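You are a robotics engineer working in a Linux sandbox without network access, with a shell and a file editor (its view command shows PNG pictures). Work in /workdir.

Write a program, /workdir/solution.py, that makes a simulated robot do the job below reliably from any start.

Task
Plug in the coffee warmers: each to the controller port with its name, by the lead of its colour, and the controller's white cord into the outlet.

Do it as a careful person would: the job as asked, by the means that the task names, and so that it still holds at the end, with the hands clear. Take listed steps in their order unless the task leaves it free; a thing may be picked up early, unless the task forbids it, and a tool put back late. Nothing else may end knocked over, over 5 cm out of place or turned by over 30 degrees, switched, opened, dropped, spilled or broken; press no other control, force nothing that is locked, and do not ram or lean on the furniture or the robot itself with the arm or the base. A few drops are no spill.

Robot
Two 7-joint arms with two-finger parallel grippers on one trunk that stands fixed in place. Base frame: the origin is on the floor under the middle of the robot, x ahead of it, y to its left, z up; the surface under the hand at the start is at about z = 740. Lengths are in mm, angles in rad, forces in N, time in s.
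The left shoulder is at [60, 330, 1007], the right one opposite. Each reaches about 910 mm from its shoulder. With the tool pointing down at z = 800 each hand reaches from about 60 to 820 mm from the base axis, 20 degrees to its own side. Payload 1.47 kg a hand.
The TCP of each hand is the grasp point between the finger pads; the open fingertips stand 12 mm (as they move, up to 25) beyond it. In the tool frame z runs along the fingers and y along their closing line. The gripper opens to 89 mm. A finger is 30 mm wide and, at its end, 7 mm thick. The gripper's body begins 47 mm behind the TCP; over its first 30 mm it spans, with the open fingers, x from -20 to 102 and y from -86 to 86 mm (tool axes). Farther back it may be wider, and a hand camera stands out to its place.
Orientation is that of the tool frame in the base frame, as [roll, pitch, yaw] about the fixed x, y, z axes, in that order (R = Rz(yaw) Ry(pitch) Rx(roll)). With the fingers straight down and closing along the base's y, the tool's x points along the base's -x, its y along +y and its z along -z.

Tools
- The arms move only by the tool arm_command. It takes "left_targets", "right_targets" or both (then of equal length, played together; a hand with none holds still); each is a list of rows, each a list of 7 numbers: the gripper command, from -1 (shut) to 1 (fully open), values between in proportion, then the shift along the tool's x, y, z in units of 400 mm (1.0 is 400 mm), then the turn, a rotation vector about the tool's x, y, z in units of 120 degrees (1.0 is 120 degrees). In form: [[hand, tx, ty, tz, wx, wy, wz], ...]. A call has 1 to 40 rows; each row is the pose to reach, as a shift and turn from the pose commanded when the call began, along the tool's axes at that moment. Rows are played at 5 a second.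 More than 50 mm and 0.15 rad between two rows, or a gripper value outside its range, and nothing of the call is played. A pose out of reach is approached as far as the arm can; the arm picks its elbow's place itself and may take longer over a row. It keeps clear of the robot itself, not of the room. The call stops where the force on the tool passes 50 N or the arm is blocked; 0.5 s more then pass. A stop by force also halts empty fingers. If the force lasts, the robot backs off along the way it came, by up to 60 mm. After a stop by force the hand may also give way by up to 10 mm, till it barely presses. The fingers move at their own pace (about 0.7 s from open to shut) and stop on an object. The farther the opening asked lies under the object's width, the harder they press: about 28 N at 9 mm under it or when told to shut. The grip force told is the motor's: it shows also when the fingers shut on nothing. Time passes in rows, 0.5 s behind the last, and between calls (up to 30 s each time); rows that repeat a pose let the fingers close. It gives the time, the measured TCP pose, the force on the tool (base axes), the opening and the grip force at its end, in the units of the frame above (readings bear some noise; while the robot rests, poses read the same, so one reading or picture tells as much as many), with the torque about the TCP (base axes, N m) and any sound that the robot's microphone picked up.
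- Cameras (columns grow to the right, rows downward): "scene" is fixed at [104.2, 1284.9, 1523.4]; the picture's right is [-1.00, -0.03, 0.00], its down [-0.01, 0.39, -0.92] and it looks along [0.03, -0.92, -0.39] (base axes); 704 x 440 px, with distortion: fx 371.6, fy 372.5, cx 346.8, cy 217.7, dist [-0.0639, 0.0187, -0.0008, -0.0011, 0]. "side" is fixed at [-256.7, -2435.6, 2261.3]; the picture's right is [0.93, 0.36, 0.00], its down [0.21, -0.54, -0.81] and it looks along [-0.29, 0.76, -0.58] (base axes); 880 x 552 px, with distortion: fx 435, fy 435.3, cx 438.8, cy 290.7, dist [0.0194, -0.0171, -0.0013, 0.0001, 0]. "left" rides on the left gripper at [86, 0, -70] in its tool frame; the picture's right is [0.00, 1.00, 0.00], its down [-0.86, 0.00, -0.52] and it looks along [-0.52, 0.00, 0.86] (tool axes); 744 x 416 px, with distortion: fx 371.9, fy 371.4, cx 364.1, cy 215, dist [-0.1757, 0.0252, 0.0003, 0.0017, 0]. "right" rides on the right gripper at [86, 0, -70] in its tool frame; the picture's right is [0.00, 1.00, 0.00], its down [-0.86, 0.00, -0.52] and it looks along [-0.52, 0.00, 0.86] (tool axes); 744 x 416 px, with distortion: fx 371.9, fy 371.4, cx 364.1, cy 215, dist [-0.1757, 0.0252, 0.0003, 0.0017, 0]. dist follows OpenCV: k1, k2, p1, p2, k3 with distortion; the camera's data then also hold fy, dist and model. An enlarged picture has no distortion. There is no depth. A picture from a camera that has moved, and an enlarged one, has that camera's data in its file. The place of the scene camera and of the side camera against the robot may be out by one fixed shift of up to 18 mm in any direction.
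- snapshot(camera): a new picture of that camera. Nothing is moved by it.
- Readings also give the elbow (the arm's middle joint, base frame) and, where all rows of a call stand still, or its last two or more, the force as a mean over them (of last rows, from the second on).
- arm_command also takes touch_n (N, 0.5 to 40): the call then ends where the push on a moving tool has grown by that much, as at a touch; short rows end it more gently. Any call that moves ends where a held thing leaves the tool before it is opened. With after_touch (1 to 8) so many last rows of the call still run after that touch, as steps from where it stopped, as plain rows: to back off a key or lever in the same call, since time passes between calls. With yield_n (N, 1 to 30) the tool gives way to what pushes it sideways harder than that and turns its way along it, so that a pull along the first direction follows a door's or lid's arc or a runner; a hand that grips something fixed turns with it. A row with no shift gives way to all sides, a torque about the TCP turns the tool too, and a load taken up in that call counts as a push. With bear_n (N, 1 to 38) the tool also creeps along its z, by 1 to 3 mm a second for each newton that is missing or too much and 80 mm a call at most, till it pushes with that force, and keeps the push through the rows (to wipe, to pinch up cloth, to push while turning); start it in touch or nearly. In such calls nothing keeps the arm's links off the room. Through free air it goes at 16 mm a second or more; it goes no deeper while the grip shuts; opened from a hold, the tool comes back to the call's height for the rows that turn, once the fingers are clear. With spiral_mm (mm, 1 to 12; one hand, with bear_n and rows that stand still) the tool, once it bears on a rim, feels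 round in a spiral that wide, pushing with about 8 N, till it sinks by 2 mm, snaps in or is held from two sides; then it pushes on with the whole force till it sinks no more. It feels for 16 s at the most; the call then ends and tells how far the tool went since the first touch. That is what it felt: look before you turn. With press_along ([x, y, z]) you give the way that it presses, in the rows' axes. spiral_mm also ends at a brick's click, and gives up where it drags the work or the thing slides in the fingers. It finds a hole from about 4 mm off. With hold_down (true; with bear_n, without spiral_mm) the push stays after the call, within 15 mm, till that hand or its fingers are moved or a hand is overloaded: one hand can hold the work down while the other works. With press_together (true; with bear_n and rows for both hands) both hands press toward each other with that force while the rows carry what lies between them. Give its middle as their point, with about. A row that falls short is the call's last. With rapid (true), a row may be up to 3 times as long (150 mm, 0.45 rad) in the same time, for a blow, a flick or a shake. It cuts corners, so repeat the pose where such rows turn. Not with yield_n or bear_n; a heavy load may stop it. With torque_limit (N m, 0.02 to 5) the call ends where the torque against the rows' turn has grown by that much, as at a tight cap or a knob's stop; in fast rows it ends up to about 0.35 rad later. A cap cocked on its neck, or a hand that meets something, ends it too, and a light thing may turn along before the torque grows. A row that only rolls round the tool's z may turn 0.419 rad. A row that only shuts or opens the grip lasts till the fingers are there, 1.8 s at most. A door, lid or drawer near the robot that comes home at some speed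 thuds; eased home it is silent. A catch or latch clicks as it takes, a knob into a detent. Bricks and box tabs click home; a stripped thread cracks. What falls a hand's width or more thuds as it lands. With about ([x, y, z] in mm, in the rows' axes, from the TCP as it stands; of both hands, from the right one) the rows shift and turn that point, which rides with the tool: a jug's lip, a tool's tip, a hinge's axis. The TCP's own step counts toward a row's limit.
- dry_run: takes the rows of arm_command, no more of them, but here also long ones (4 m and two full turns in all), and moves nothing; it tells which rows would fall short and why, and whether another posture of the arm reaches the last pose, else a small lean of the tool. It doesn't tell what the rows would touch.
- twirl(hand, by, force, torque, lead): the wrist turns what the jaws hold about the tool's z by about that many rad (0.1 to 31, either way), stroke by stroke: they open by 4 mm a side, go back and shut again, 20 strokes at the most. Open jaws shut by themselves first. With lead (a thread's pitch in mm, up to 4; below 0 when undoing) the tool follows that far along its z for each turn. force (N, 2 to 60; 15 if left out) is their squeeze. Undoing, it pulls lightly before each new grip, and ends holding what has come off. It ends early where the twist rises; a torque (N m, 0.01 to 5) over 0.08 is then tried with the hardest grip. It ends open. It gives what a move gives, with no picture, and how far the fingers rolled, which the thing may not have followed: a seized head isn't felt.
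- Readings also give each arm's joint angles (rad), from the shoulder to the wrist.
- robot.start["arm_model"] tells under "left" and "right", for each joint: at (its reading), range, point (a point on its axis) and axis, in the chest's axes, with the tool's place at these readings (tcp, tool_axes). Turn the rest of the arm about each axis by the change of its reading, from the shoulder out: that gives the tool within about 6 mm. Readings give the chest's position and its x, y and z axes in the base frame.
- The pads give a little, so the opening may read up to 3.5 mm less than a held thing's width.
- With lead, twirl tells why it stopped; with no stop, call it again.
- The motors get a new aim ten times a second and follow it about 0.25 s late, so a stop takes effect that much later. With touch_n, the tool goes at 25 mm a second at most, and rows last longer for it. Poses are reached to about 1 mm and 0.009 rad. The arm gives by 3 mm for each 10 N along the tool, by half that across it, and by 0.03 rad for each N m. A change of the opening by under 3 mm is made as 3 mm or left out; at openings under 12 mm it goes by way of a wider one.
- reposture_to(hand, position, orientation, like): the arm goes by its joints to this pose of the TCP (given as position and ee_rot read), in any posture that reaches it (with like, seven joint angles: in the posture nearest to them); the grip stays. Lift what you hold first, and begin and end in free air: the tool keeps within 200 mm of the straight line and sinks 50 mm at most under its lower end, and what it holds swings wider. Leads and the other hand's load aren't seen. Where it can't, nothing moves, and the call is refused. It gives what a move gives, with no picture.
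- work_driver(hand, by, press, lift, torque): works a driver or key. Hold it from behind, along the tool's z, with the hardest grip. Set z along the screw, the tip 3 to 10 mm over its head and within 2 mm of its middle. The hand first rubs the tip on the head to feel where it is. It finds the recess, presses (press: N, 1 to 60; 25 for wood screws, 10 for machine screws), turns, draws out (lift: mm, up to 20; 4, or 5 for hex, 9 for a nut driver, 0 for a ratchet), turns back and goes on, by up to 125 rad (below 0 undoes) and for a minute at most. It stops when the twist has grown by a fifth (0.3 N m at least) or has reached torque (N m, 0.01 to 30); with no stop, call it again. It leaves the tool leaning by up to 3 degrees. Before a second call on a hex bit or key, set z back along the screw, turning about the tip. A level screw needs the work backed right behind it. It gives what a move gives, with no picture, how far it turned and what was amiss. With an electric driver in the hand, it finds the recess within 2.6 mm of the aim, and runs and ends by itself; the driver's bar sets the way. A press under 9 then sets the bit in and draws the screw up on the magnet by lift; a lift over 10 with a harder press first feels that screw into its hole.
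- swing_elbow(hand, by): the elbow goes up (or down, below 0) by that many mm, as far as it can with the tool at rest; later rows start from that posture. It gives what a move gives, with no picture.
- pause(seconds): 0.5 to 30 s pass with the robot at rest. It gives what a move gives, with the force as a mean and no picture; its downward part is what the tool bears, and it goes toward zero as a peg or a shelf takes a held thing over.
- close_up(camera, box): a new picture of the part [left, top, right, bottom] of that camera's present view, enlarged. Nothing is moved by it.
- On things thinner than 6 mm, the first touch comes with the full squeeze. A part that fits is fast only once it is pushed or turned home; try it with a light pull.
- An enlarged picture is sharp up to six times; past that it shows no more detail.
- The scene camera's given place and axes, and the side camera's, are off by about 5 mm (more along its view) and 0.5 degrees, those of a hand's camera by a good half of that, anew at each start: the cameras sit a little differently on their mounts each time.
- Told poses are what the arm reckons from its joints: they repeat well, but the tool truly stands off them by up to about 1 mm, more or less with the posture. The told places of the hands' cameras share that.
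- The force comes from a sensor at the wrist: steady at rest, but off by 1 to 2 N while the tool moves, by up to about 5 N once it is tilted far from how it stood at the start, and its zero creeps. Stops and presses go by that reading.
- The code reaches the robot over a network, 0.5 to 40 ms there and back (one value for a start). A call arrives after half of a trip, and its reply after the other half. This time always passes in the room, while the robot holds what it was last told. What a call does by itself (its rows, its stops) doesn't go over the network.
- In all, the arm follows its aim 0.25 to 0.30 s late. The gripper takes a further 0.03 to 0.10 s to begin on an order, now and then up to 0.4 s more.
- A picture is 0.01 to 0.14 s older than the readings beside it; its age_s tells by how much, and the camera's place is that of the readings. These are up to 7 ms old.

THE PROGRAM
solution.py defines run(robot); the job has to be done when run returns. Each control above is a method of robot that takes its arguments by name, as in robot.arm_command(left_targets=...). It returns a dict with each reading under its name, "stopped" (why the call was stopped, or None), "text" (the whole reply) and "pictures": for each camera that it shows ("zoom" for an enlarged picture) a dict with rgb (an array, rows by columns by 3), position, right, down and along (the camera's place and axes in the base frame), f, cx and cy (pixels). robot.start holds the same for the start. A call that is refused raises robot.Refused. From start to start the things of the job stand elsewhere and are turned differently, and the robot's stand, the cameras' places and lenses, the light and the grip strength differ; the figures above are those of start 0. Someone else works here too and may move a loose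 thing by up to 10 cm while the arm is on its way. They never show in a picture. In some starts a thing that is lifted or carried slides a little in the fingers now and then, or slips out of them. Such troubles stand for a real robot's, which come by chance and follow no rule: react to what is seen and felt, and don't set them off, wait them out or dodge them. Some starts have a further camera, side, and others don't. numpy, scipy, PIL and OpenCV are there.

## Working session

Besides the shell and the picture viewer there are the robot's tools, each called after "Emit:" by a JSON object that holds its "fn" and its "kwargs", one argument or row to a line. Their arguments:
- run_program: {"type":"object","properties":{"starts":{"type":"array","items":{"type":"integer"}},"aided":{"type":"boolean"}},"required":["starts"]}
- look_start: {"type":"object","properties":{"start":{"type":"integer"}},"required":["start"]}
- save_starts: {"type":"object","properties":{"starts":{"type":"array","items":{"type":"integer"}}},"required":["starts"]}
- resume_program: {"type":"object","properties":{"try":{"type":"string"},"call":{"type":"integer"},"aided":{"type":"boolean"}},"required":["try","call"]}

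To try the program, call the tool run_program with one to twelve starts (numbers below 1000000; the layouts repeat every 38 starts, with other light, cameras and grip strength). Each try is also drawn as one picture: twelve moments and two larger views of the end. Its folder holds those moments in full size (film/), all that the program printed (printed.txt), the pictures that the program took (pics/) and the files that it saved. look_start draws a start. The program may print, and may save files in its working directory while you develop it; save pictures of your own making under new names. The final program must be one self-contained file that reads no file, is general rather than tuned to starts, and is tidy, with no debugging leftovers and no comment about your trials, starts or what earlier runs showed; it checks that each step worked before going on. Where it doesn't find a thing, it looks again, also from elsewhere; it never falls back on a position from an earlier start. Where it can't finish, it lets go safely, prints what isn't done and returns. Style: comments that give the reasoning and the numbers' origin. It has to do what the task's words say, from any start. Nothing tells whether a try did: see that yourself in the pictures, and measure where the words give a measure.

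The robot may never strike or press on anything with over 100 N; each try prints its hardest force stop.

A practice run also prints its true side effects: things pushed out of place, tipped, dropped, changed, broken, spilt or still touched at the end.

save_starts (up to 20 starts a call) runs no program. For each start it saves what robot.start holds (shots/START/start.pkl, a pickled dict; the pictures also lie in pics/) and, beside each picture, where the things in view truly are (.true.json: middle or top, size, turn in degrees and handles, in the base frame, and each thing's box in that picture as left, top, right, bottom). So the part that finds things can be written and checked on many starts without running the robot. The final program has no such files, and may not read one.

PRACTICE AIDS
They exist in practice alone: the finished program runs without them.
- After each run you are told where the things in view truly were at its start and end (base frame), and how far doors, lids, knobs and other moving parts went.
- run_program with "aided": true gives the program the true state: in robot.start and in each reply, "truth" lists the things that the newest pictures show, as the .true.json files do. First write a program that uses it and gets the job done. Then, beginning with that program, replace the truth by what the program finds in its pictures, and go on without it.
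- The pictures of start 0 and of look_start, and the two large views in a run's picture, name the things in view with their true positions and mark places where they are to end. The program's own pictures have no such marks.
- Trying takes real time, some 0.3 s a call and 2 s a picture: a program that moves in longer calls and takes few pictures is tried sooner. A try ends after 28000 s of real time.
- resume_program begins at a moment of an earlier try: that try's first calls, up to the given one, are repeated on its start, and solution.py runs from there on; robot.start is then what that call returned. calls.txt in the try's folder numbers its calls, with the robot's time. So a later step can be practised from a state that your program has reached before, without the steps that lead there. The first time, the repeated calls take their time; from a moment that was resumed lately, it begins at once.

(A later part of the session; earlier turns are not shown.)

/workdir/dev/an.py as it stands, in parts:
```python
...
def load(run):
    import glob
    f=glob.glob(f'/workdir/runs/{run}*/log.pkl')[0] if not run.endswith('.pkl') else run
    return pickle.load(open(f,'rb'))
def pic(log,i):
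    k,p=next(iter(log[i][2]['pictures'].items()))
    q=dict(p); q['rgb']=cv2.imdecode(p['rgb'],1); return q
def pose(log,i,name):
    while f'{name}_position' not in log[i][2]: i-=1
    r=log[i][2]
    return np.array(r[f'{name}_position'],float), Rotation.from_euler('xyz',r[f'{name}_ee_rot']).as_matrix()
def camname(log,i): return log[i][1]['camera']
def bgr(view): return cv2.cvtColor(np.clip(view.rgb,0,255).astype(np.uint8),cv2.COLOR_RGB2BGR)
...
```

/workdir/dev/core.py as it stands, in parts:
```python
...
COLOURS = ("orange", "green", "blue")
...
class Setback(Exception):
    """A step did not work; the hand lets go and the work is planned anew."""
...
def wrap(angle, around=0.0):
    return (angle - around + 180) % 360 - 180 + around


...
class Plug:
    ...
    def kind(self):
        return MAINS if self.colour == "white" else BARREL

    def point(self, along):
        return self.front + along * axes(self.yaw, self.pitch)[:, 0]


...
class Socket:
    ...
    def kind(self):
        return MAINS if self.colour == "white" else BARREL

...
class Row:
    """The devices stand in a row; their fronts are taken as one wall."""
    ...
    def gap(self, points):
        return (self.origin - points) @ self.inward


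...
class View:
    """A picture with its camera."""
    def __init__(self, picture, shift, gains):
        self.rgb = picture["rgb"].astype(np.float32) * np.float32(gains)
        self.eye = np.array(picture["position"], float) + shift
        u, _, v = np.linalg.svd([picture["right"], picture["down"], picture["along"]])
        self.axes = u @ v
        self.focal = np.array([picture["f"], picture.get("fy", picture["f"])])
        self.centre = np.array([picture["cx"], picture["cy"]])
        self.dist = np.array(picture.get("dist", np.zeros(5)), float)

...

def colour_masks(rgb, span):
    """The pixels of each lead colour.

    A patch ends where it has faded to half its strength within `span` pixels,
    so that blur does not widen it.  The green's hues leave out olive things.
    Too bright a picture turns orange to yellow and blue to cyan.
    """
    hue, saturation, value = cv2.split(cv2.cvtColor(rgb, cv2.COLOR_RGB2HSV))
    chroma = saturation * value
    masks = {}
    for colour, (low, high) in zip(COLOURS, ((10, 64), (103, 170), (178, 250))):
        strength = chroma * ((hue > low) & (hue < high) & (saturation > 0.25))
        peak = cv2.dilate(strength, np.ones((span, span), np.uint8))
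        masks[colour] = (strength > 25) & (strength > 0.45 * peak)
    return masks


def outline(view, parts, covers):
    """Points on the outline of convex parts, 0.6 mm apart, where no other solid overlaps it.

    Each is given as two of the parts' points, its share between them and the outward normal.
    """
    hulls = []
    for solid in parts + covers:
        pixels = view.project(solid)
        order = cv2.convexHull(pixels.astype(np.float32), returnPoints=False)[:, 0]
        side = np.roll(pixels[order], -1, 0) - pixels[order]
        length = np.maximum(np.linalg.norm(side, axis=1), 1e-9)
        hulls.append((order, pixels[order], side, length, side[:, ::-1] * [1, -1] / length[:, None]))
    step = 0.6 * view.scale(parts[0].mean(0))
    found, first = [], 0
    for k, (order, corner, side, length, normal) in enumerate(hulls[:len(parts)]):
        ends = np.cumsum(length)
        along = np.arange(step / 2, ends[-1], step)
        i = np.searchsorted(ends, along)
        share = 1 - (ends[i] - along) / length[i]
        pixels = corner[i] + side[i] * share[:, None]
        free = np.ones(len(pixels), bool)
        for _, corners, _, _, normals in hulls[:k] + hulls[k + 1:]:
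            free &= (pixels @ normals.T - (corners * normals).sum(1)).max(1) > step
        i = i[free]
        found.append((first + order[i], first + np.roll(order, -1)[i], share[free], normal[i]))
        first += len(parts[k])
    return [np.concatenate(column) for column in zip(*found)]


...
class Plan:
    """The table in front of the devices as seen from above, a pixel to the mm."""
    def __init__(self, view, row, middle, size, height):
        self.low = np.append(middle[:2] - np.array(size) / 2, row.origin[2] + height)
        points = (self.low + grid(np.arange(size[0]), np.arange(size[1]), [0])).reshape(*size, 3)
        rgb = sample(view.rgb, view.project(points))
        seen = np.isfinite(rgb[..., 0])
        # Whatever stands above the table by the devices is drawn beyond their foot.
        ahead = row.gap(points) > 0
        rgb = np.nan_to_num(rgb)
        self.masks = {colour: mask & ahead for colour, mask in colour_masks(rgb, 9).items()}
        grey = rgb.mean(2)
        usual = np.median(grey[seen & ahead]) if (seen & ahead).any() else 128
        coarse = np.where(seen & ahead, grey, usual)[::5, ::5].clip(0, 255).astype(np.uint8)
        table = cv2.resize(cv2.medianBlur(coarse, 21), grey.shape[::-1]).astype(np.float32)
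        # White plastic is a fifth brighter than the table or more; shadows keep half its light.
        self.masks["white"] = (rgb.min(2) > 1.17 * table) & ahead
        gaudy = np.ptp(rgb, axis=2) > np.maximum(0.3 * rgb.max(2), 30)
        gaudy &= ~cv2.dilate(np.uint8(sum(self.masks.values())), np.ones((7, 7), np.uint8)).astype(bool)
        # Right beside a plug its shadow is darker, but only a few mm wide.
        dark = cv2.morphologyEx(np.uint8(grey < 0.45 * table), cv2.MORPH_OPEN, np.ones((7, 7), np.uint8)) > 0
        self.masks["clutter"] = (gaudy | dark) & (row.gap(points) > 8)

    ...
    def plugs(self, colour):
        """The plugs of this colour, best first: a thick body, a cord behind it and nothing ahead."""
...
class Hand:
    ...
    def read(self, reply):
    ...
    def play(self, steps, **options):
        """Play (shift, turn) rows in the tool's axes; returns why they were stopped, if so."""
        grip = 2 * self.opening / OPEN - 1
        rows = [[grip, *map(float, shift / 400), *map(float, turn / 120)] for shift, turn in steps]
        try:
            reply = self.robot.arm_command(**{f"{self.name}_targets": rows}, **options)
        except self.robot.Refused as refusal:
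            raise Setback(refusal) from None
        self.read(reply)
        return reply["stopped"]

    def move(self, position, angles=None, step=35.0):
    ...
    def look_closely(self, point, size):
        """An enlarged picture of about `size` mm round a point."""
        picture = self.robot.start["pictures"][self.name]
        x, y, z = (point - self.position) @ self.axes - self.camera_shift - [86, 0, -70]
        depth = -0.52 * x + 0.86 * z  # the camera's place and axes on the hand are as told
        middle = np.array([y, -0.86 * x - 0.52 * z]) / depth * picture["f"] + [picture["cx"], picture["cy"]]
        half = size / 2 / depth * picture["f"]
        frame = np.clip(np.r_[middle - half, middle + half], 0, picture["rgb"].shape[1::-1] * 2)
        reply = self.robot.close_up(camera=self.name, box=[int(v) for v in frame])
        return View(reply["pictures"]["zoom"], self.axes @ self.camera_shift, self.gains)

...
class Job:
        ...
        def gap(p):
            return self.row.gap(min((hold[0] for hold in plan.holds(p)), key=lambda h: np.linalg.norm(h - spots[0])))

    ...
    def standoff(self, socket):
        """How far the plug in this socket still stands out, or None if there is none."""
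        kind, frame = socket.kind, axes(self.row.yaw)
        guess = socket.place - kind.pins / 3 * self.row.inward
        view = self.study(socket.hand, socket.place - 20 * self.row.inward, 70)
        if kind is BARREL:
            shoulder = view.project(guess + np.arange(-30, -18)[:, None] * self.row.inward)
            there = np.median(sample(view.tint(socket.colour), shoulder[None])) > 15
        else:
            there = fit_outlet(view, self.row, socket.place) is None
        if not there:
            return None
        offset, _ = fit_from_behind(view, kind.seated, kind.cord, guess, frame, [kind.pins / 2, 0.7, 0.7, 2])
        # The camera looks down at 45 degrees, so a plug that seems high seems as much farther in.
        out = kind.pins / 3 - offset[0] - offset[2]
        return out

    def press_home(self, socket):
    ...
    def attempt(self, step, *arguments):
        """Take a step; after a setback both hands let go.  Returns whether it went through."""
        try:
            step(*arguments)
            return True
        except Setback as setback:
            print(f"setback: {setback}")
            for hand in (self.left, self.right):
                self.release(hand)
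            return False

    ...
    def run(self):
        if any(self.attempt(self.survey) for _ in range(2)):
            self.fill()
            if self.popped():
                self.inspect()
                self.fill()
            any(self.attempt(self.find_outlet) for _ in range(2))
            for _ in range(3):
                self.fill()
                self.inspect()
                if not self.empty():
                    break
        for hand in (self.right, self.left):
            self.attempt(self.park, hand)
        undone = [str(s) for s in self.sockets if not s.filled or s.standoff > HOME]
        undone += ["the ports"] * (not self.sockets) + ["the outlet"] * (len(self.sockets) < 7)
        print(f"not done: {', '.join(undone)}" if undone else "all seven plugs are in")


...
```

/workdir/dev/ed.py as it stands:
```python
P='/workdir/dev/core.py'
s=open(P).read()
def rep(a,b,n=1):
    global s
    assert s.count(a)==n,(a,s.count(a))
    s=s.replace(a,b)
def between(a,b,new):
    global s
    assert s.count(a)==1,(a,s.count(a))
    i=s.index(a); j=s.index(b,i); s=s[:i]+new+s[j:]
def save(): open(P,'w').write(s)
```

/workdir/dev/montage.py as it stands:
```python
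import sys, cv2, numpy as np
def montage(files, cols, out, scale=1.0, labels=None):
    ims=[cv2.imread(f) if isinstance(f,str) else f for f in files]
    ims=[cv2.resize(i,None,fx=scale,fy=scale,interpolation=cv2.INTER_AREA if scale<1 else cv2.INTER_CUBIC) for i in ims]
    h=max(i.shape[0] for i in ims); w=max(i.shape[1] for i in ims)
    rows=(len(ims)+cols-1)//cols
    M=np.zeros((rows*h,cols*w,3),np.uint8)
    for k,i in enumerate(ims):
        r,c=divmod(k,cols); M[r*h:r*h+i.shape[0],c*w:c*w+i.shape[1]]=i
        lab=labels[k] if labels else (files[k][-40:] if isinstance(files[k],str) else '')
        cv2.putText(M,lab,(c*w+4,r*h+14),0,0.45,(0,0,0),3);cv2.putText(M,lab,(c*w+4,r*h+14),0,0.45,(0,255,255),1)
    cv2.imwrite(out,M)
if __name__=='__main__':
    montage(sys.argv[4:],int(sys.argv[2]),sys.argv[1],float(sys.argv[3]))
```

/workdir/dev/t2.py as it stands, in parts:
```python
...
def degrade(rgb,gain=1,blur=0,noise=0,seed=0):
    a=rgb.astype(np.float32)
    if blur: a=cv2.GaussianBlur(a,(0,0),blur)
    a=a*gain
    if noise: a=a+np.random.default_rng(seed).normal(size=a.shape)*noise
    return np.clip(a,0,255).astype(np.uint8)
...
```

View /workdir/view/a.png

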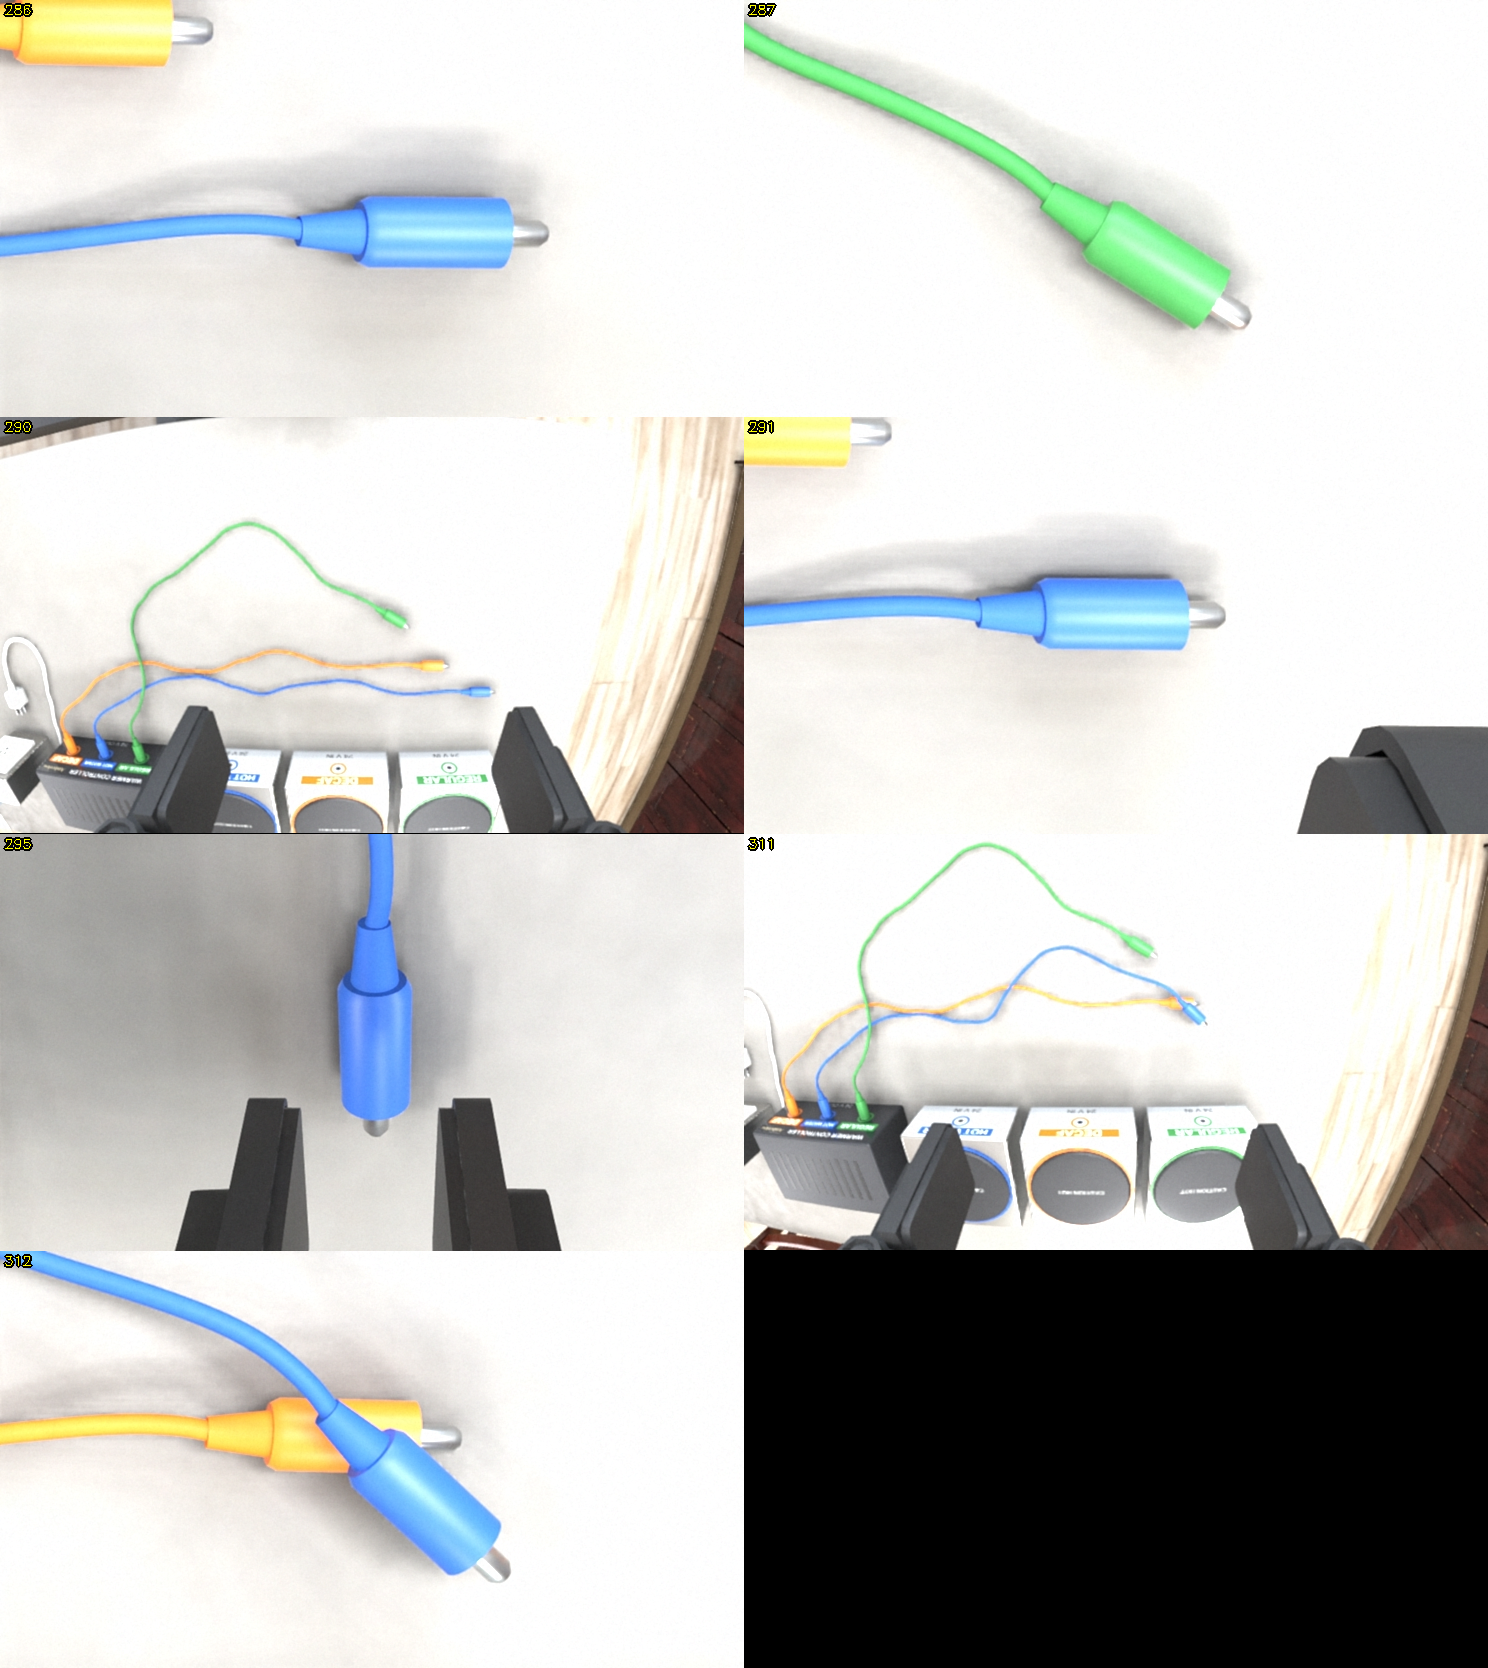

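```bash
cd /workdir && cat > dev/pl.py <<'E'
from an import *
def state(run,i):
    import glob
    S=pickle.load(open(glob.glob(f'/workdir/runs/{run}*/states.pkl')[0],'rb')); k=max([k for k in S if k<=i] or [min(S)]); return S[k]
def view_of(L,st,i,f=None):
    n=camname(L,i); P,R=pose(L,i,n); p=pic(L,i)
    if f: p['rgb']=f(p['rgb'])
    return View(p,R@np.array(st['hands'][n]['camera_shift']),st['hands'][n]['gains']),P
def row_of(st): return Row(np.array(st['row'][0]),st['row'][1])
def plan_img(plan,cols=COLOURS+('white',)):
    im=np.full(plan.masks['white'].shape+(3,),90,np.uint8)
    for c,col in (('clutter',(0,0,0)),('white',(255,255,255)),('orange',(0,140,255)),('green',(0,200,0)),('blue',(255,80,0))): im[plan.masks[c]]=col
    for c in cols:
        for k,p in enumerate(plan.plugs(c)):
            a,b=[tuple(np.int32((q-plan.low)[1::-1])) for q in (p.point(-30),p.point(25))]
            cv2.arrowedLine(im,a,b,(0,0,255) if k<2 else (255,0,255),1,tipLength=0.2)
    return im
E
cat > dev/t1.py <<'E'
from pl import *
run='016_start77'; L=load(run); ims=[]
for i in (285,290,311):
    st=state(run,i); v,P=view_of(L,st,i); plan=Plan(v,row_of(st),np.array([510.,P[1]]),(520,900),5)
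    ims.append(plan_img(plan)); print(st['hands']['left']['gains'])
montage(ims,2,'/workdir/view/a.png',1.0,['']*3)
E
dev/py dev/t1.py
```

```text
[0.9850523471832275, 0.993966817855835, 1.0217055082321167]
[0.9850523471832275, 0.993966817855835, 1.0217055082321167]
[0.9850523471832275, 0.993966817855835, 1.0217055082321167]
```

View /workdir/view/a.png

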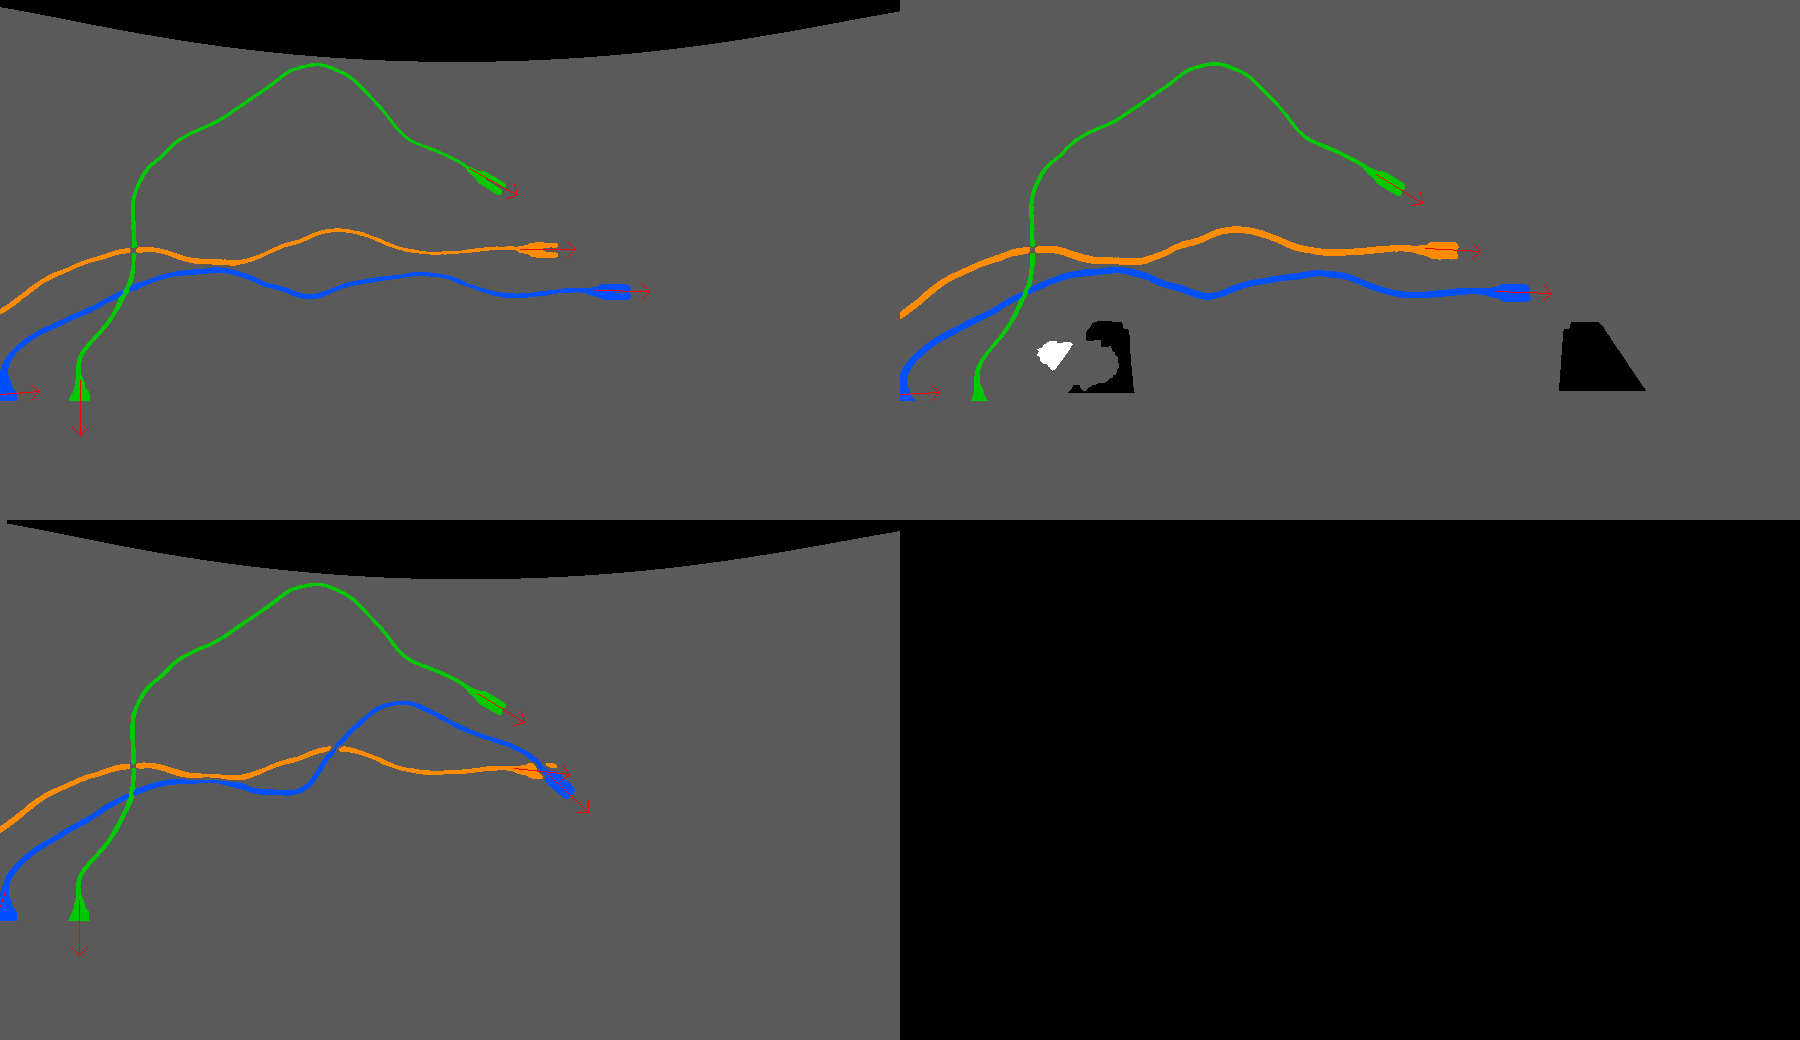

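```bash
cd /workdir && cat dev/inject2.py; cat > dev/t1.py <<'E'
from pl import *
import core_016 as old
run='016_start77'; L=load(run); ims=[]
for i in (285,290,311):
    st=state(run,i); v,P=view_of(L,st,i)
    for P_ in (Plan,old.Plan):
        plan=P_(v,row_of(st),np.array([510.,P[1]]),(520,900),5)
        print(i,[(c,np.round(p.front[:2]),round(p.yaw)) for c in COLOURS for p in plan.plugs(c) if p.front[1]>200])
E
dev/py dev/t1.py
```

```text
# dev-only fault injection: plugs left pointing the wrong way, plugs pulled out again
_rng = np.random.default_rng(int(_tm.time()))
_seen = {}
_ins = Job.insert
def _insert(s, socket, plug, plan):
    hand = socket.hand
    if hand not in _seen and socket.kind is BARREL:
        _seen[hand] = 1
        s.lift(hand, 30); yaw = heading(hand.position - hand.shoulder) - 20 * hand.side
        s.lay_down(hand, np.array([min(hand.position[0], s.row.origin[0] - 150), hand.position[1] - 60 * hand.side, 0]), (yaw, 0, 0))
        plan = s.overview(hand, hand.position[1]); plug = s.confirm(hand, s.plug_for(socket, plan))
        if s.pick_up(hand, plug, flipped=True):
            s.lift(hand, 30); turn = -hand.side * _rng.uniform(80, 150)
            s.lay_down(hand, hand.position - 50 * hand.side * Y, (hand.angles[0] + turn, 0, 0))
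        raise Setback('injected turn')
    return _ins(s, socket, plug, plan)
Job.insert = _insert
_fill = Job.fill
def _fill2(s):
    _fill(s)
    if 'pulled' in _seen: return
    _seen['pulled'] = 1
    for dev, far in zip(_rng.permutation(['controller', 'warmer']), (6, 25)):
        k = _rng.choice([k for k in s.sockets if k.device == dev]); hand = k.hand; s.make_way(hand)
        mouth, angles = s.aim(k, np.array([-23., 0, 18]), 0); p = mouth + 9.5 * X
        hand.travel(p + 40 * Z, angles, 24); hand.settle(p, angles); hand.grip(0)
        hand.shift(-(far + 5) * X, step=2); print(f'    [inject {_n()}] pulled {k} by', np.round(p - hand.position, 1)); s.let_go(hand)
Job.fill = _fill2
285 [('orange', array([499., 500.]), 90), ('green', array([433., 445.]), 60), ('blue', array([541., 574.]), 89)]
285 [('green', array([433., 445.]), 60), ('blue', array([533., 536.]), -112)]
290 [('orange', array([500., 506.]), 87), ('green', array([440., 452.]), 57), ('blue', array([543., 577.]), 88)]
290 [('green', array([440., 452.]), 57), ('blue', array([543., 577.]), 88)]
311 [('orange', array([502., 494.]), 84), ('green', array([440., 453.]), 58), ('blue', array([525., 520.]), 46)]
311 [('green', array([440., 453.]), 58), ('blue', array([500., 485.]), -116)]
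```

```bash
cd /workdir && cat > dev/stress_plan.py <<'E'
from pl import *
from t2 import degrade
import glob
def overviews(pat):
    for f in sorted(glob.glob(f'/workdir/runs/{pat}/log.pkl')):
        run=f.split('/')[-2]; L=load(run)
        for i,l in enumerate(L):
            if l[0]=='snapshot':
                P,R=pose(L,i,camname(L,i))
                if abs(P[2]-1100)<5: yield run,L,i
if __name__=='__main__':
    data=[(run,i,L[i],state(run,i),pose(L,i,camname(L,i))) for run,L,i in overviews(sys.argv[1])][::int(sys.argv[2])]
    conds=[dict(gain=1.8),dict(gain=0.65,noise=2.5),dict(blur=1.0),dict(gain=1.4,blur=0.8)]
    bad={k:[] for k in range(len(conds))}; n=0
    for run,i,l,st,(P,R) in data:
        def plugs(f):
            p=pic([l],0); nme=l[1]['camera']
            if f: p['rgb']=f(p['rgb'])
            v=View(p,R@np.array(st['hands'][nme]['camera_shift']),st['hands'][nme]['gains']); row=row_of(st)
            plan=Plan(v,row,np.array([510.,P[1]]),(520,900),5)
            return [p for c in COLOURS for p in plan.plugs(c) if row.gap(p.front)>15 and abs(p.front[1]-P[1])<330 and p.front[1]>min(s[2][1] for s in st['sockets'])-200]
        ref=plugs(None); n+=len(ref)
        for k,c in enumerate(conds):
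            def f(rgb):
                g=c.get('gain',1)
                if g!=1: g=g*150/np.median(rgb[:120,250:500])
                return degrade(rgb,**{**c,'gain':g})
            got=plugs(f)
            for p in ref:
                m=[q for q in got if q.colour==p.colour and np.linalg.norm(q.point(-14)-p.point(-14))<25]
                if not m: bad[k].append((run[4:],i,p.colour,'miss'))
                elif abs(wrap(m[0].yaw-p.yaw))>15 or np.linalg.norm(m[0].front-p.front)>7: bad[k].append((run[4:],i,p.colour,round(wrap(m[0].yaw-p.yaw)),round(np.linalg.norm(m[0].front-p.front))))
            for q in got:
                if not [p for p in ref if q.colour==p.colour and np.linalg.norm(q.point(-14)-p.point(-14))<25]: bad[k].append((run[4:],i,q.colour,'extra',np.round(q.front[:2]).tolist()))
    print(len(data),n)
    for k,c in enumerate(conds): print(c,len(bad[k]),bad[k][:14])
E
time dev/py dev/stress_plan.py '014*' 2
```

```text
37 65
{'gain': 1.8} 18 [('start10', 43, 'orange', 'miss'), ('start10', 83, 'orange', -2, 16), ('start10', 165, 'orange', 'miss'), ('start10', 241, 'orange', 'miss'), ('start11', 176, 'orange', 'miss'), ('start11', 258, 'orange', -1, 11), ('start2', 61, 'orange', 'miss'), ('start2', 140, 'orange', 'miss'), ('start2', 198, 'orange', 'miss'), ('start4', 59, 'orange', 'extra', [659.0, 61.0]), ('start4', 59, 'orange', 'extra', [619.0, 179.0]), ('start5', 177, 'orange', 'miss'), ('start6', 47, 'orange', -166, 42), ('start7', 73, 'orange', -3, 17)]
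{'gain': 0.65, 'noise': 2.5} 0 []
{'blur': 1.0} 1 [('start11', 258, 'blue', 'extra', [486.0, 124.0])]
{'gain': 1.4, 'blur': 0.8} 1 [('start4', 405, 'orange', 'extra', [658.0, -170.0])]
real	0m45.608s
user	0m43.649s
sys	0m2.296s
```

```bash
cd /workdir && cat > dev/t1.py <<'E'
from pl import *
from t2 import degrade
ims=[]
for run,i in (('014_start10',43),('014_start2',140)):
    L=load(run); st=state(run,i)
    v,P=view_of(L,st,i,lambda rgb: degrade(rgb,gain=1.8*150/np.median(rgb[:120,250:500]))); plan=Plan(v,row_of(st),np.array([510.,P[1]]),(520,900),5)
    ims+=[cv2.resize(bgr(v),(900,520)),plan_img(plan)]
montage(ims,2,'/workdir/view/a.png',1.0,['']*4)
E
dev/py dev/t1.py
```

```text
(no output)
```

View /workdir/view/a.png

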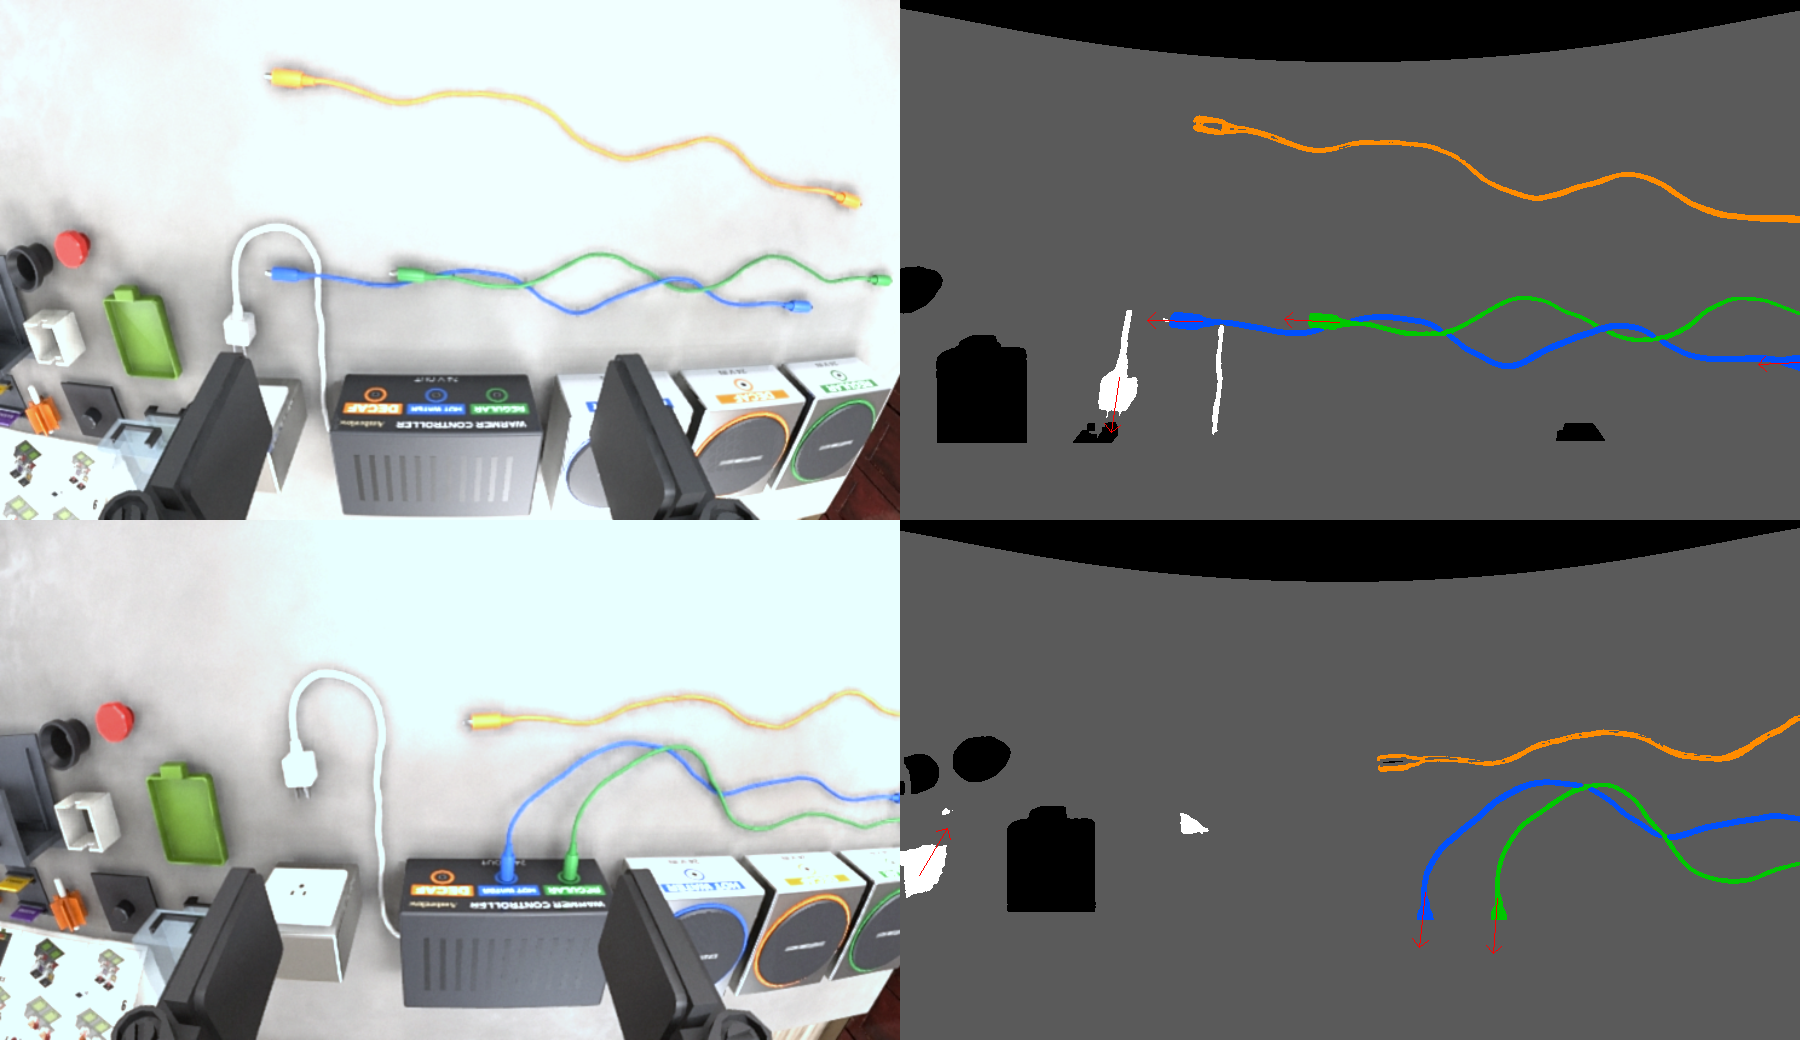

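```bash
cd /workdir && cat > dev/e1.py <<'E'
from ed import *
rep('''        self.rgb = picture["rgb"].astype(np.float32) * np.float32(gains)
''','''        # The gains take out the colour cast; the common ceiling keeps them from tinting what is overexposed.
        self.rgb = np.minimum(picture["rgb"] * np.float32(gains), np.float32(255 * min(gains)))
''')
between('def colour_masks(rgb, span):','def outline(','''def colour_masks(rgb):
    """The pixels of each lead colour, in a picture with a pixel to the mm.

    A patch ends where it has faded to half its strength nearby, so that blur
    does not widen it; gaps left by highlights are closed.  The green's hues leave
    out olive things.  Too bright a picture turns orange to yellow and blue to cyan.
    """
    hue, saturation, value = cv2.split(cv2.cvtColor(rgb, cv2.COLOR_RGB2HSV))
    chroma = saturation * value
    masks = {}
    for colour, (low, high) in zip(COLOURS, ((10, 66), (103, 170), (176, 250))):
        strength = chroma * ((hue > low) & (hue < high) & (saturation > 0.25))
        mask = (strength > 25) & (strength > 0.45 * cv2.dilate(strength, np.ones((9, 9), np.uint8)))
        masks[colour] = cv2.morphologyEx(np.uint8(mask), cv2.MORPH_CLOSE, np.ones((3, 3), np.uint8)) > 0
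    return masks


''')
rep('colour_masks(rgb, 9)','colour_masks(rgb)')
save()
E
dev/py dev/e1.py; dev/py dev/stress_plan.py '014*' 2;  dev/py dev/stress_plan.py '01[56]*' 3
```

```text
37 65
{'gain': 1.8} 7 [('start11', 258, 'blue', 'extra', [487.0, 129.0]), ('start2', 255, 'orange', 'extra', [602.0, 308.0]), ('start4', 59, 'orange', 'extra', [659.0, 61.0]), ('start4', 59, 'orange', 'extra', [619.0, 179.0]), ('start5', 256, 'orange', 'extra', [479.0, 188.0]), ('start7', 251, 'orange', 'extra', [550.0, 122.0]), ('start7', 329, 'orange', 'extra', [677.0, 203.0])]
{'gain': 0.65, 'noise': 2.5} 0 []
{'blur': 1.0} 1 [('start11', 258, 'blue', 'extra', [486.0, 124.0])]
{'gain': 1.4, 'blur': 0.8} 1 [('start4', 405, 'orange', 'extra', [658.0, -170.0])]
41 68
{'gain': 1.8} 8 [('start39', 287, 'orange', 166, 39), ('start39', 368, 'orange', 'extra', [578.0, 349.0]), ('start47', 393, 'orange', 'extra', [594.0, 141.0]), ('start43', 43, 'orange', 'miss'), ('start43', 108, 'orange', 'miss'), ('start46', 372, 'orange', 'extra', [514.0, 68.0]), ('start48', 148, 'blue', 'extra', [530.0, 138.0]), ('start48', 464, 'orange', 'extra', [516.0, 126.0])]
{'gain': 0.65, 'noise': 2.5} 0 []
{'blur': 1.0} 2 [('start47', 393, 'orange', 'extra', [594.0, 141.0]), ('start48', 148, 'blue', 'extra', [530.0, 139.0])]
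{'gain': 1.4, 'blur': 0.8} 4 [('start38', 489, 'orange', 'extra', [624.0, -101.0]), ('start47', 393, 'orange', 'extra', [594.0, 141.0]), ('start46', 476, 'orange', 'extra', [520.0, -139.0]), ('start48', 148, 'blue', 'extra', [530.0, 138.0])]
```

```bash
cd /workdir && cat > dev/e1.py <<'E'
from ed import *
rep('''        frame = np.clip(np.r_[middle - half, middle + half], 0, picture["rgb"].shape[1::-1] * 2)
        reply = self.robot.close_up(camera=self.name, box=[int(v) for v in frame])
''','''        middle = np.clip(middle, half, np.array(picture["rgb"].shape[1::-1]) - half)
        reply = self.robot.close_up(camera=self.name, box=[int(v) for v in (*middle - half, *middle + half)])
''')
rep('''        try:
            reply = self.robot.arm_command(**{f"{self.name}_targets": rows}, **options)
        except self.robot.Refused as refusal:
            raise Setback(refusal) from None
        self.read(reply)
''','''        reply = self.robot.arm_command(**{f"{self.name}_targets": rows}, **options)
        self.read(reply)
''')
rep("except Setback as setback:","except (Setback, self.robot.Refused) as setback:")
rep('''        out = kind.pins / 3 - offset[0] - offset[2]
        return out
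''','''        return kind.pins / 3 - offset[0] - offset[2]
''')
rep('''        if any(self.attempt(self.survey) for _ in range(2)):
''','''        if self.attempt(self.survey) or self.attempt(self.survey):
''')
rep('''            any(self.attempt(self.find_outlet) for _ in range(2))
''','''            if not self.attempt(self.find_outlet):
                self.attempt(self.find_outlet)
''')
save()
E
dev/py dev/e1.py; cat dev/build.sh; sh dev/build.sh; python -c "import solution" && echo ok
```

```text
cd /workdir; cat dev/core.py dev/hooks.py $1 > solution.py; python3 -c "import solution"
ok
```

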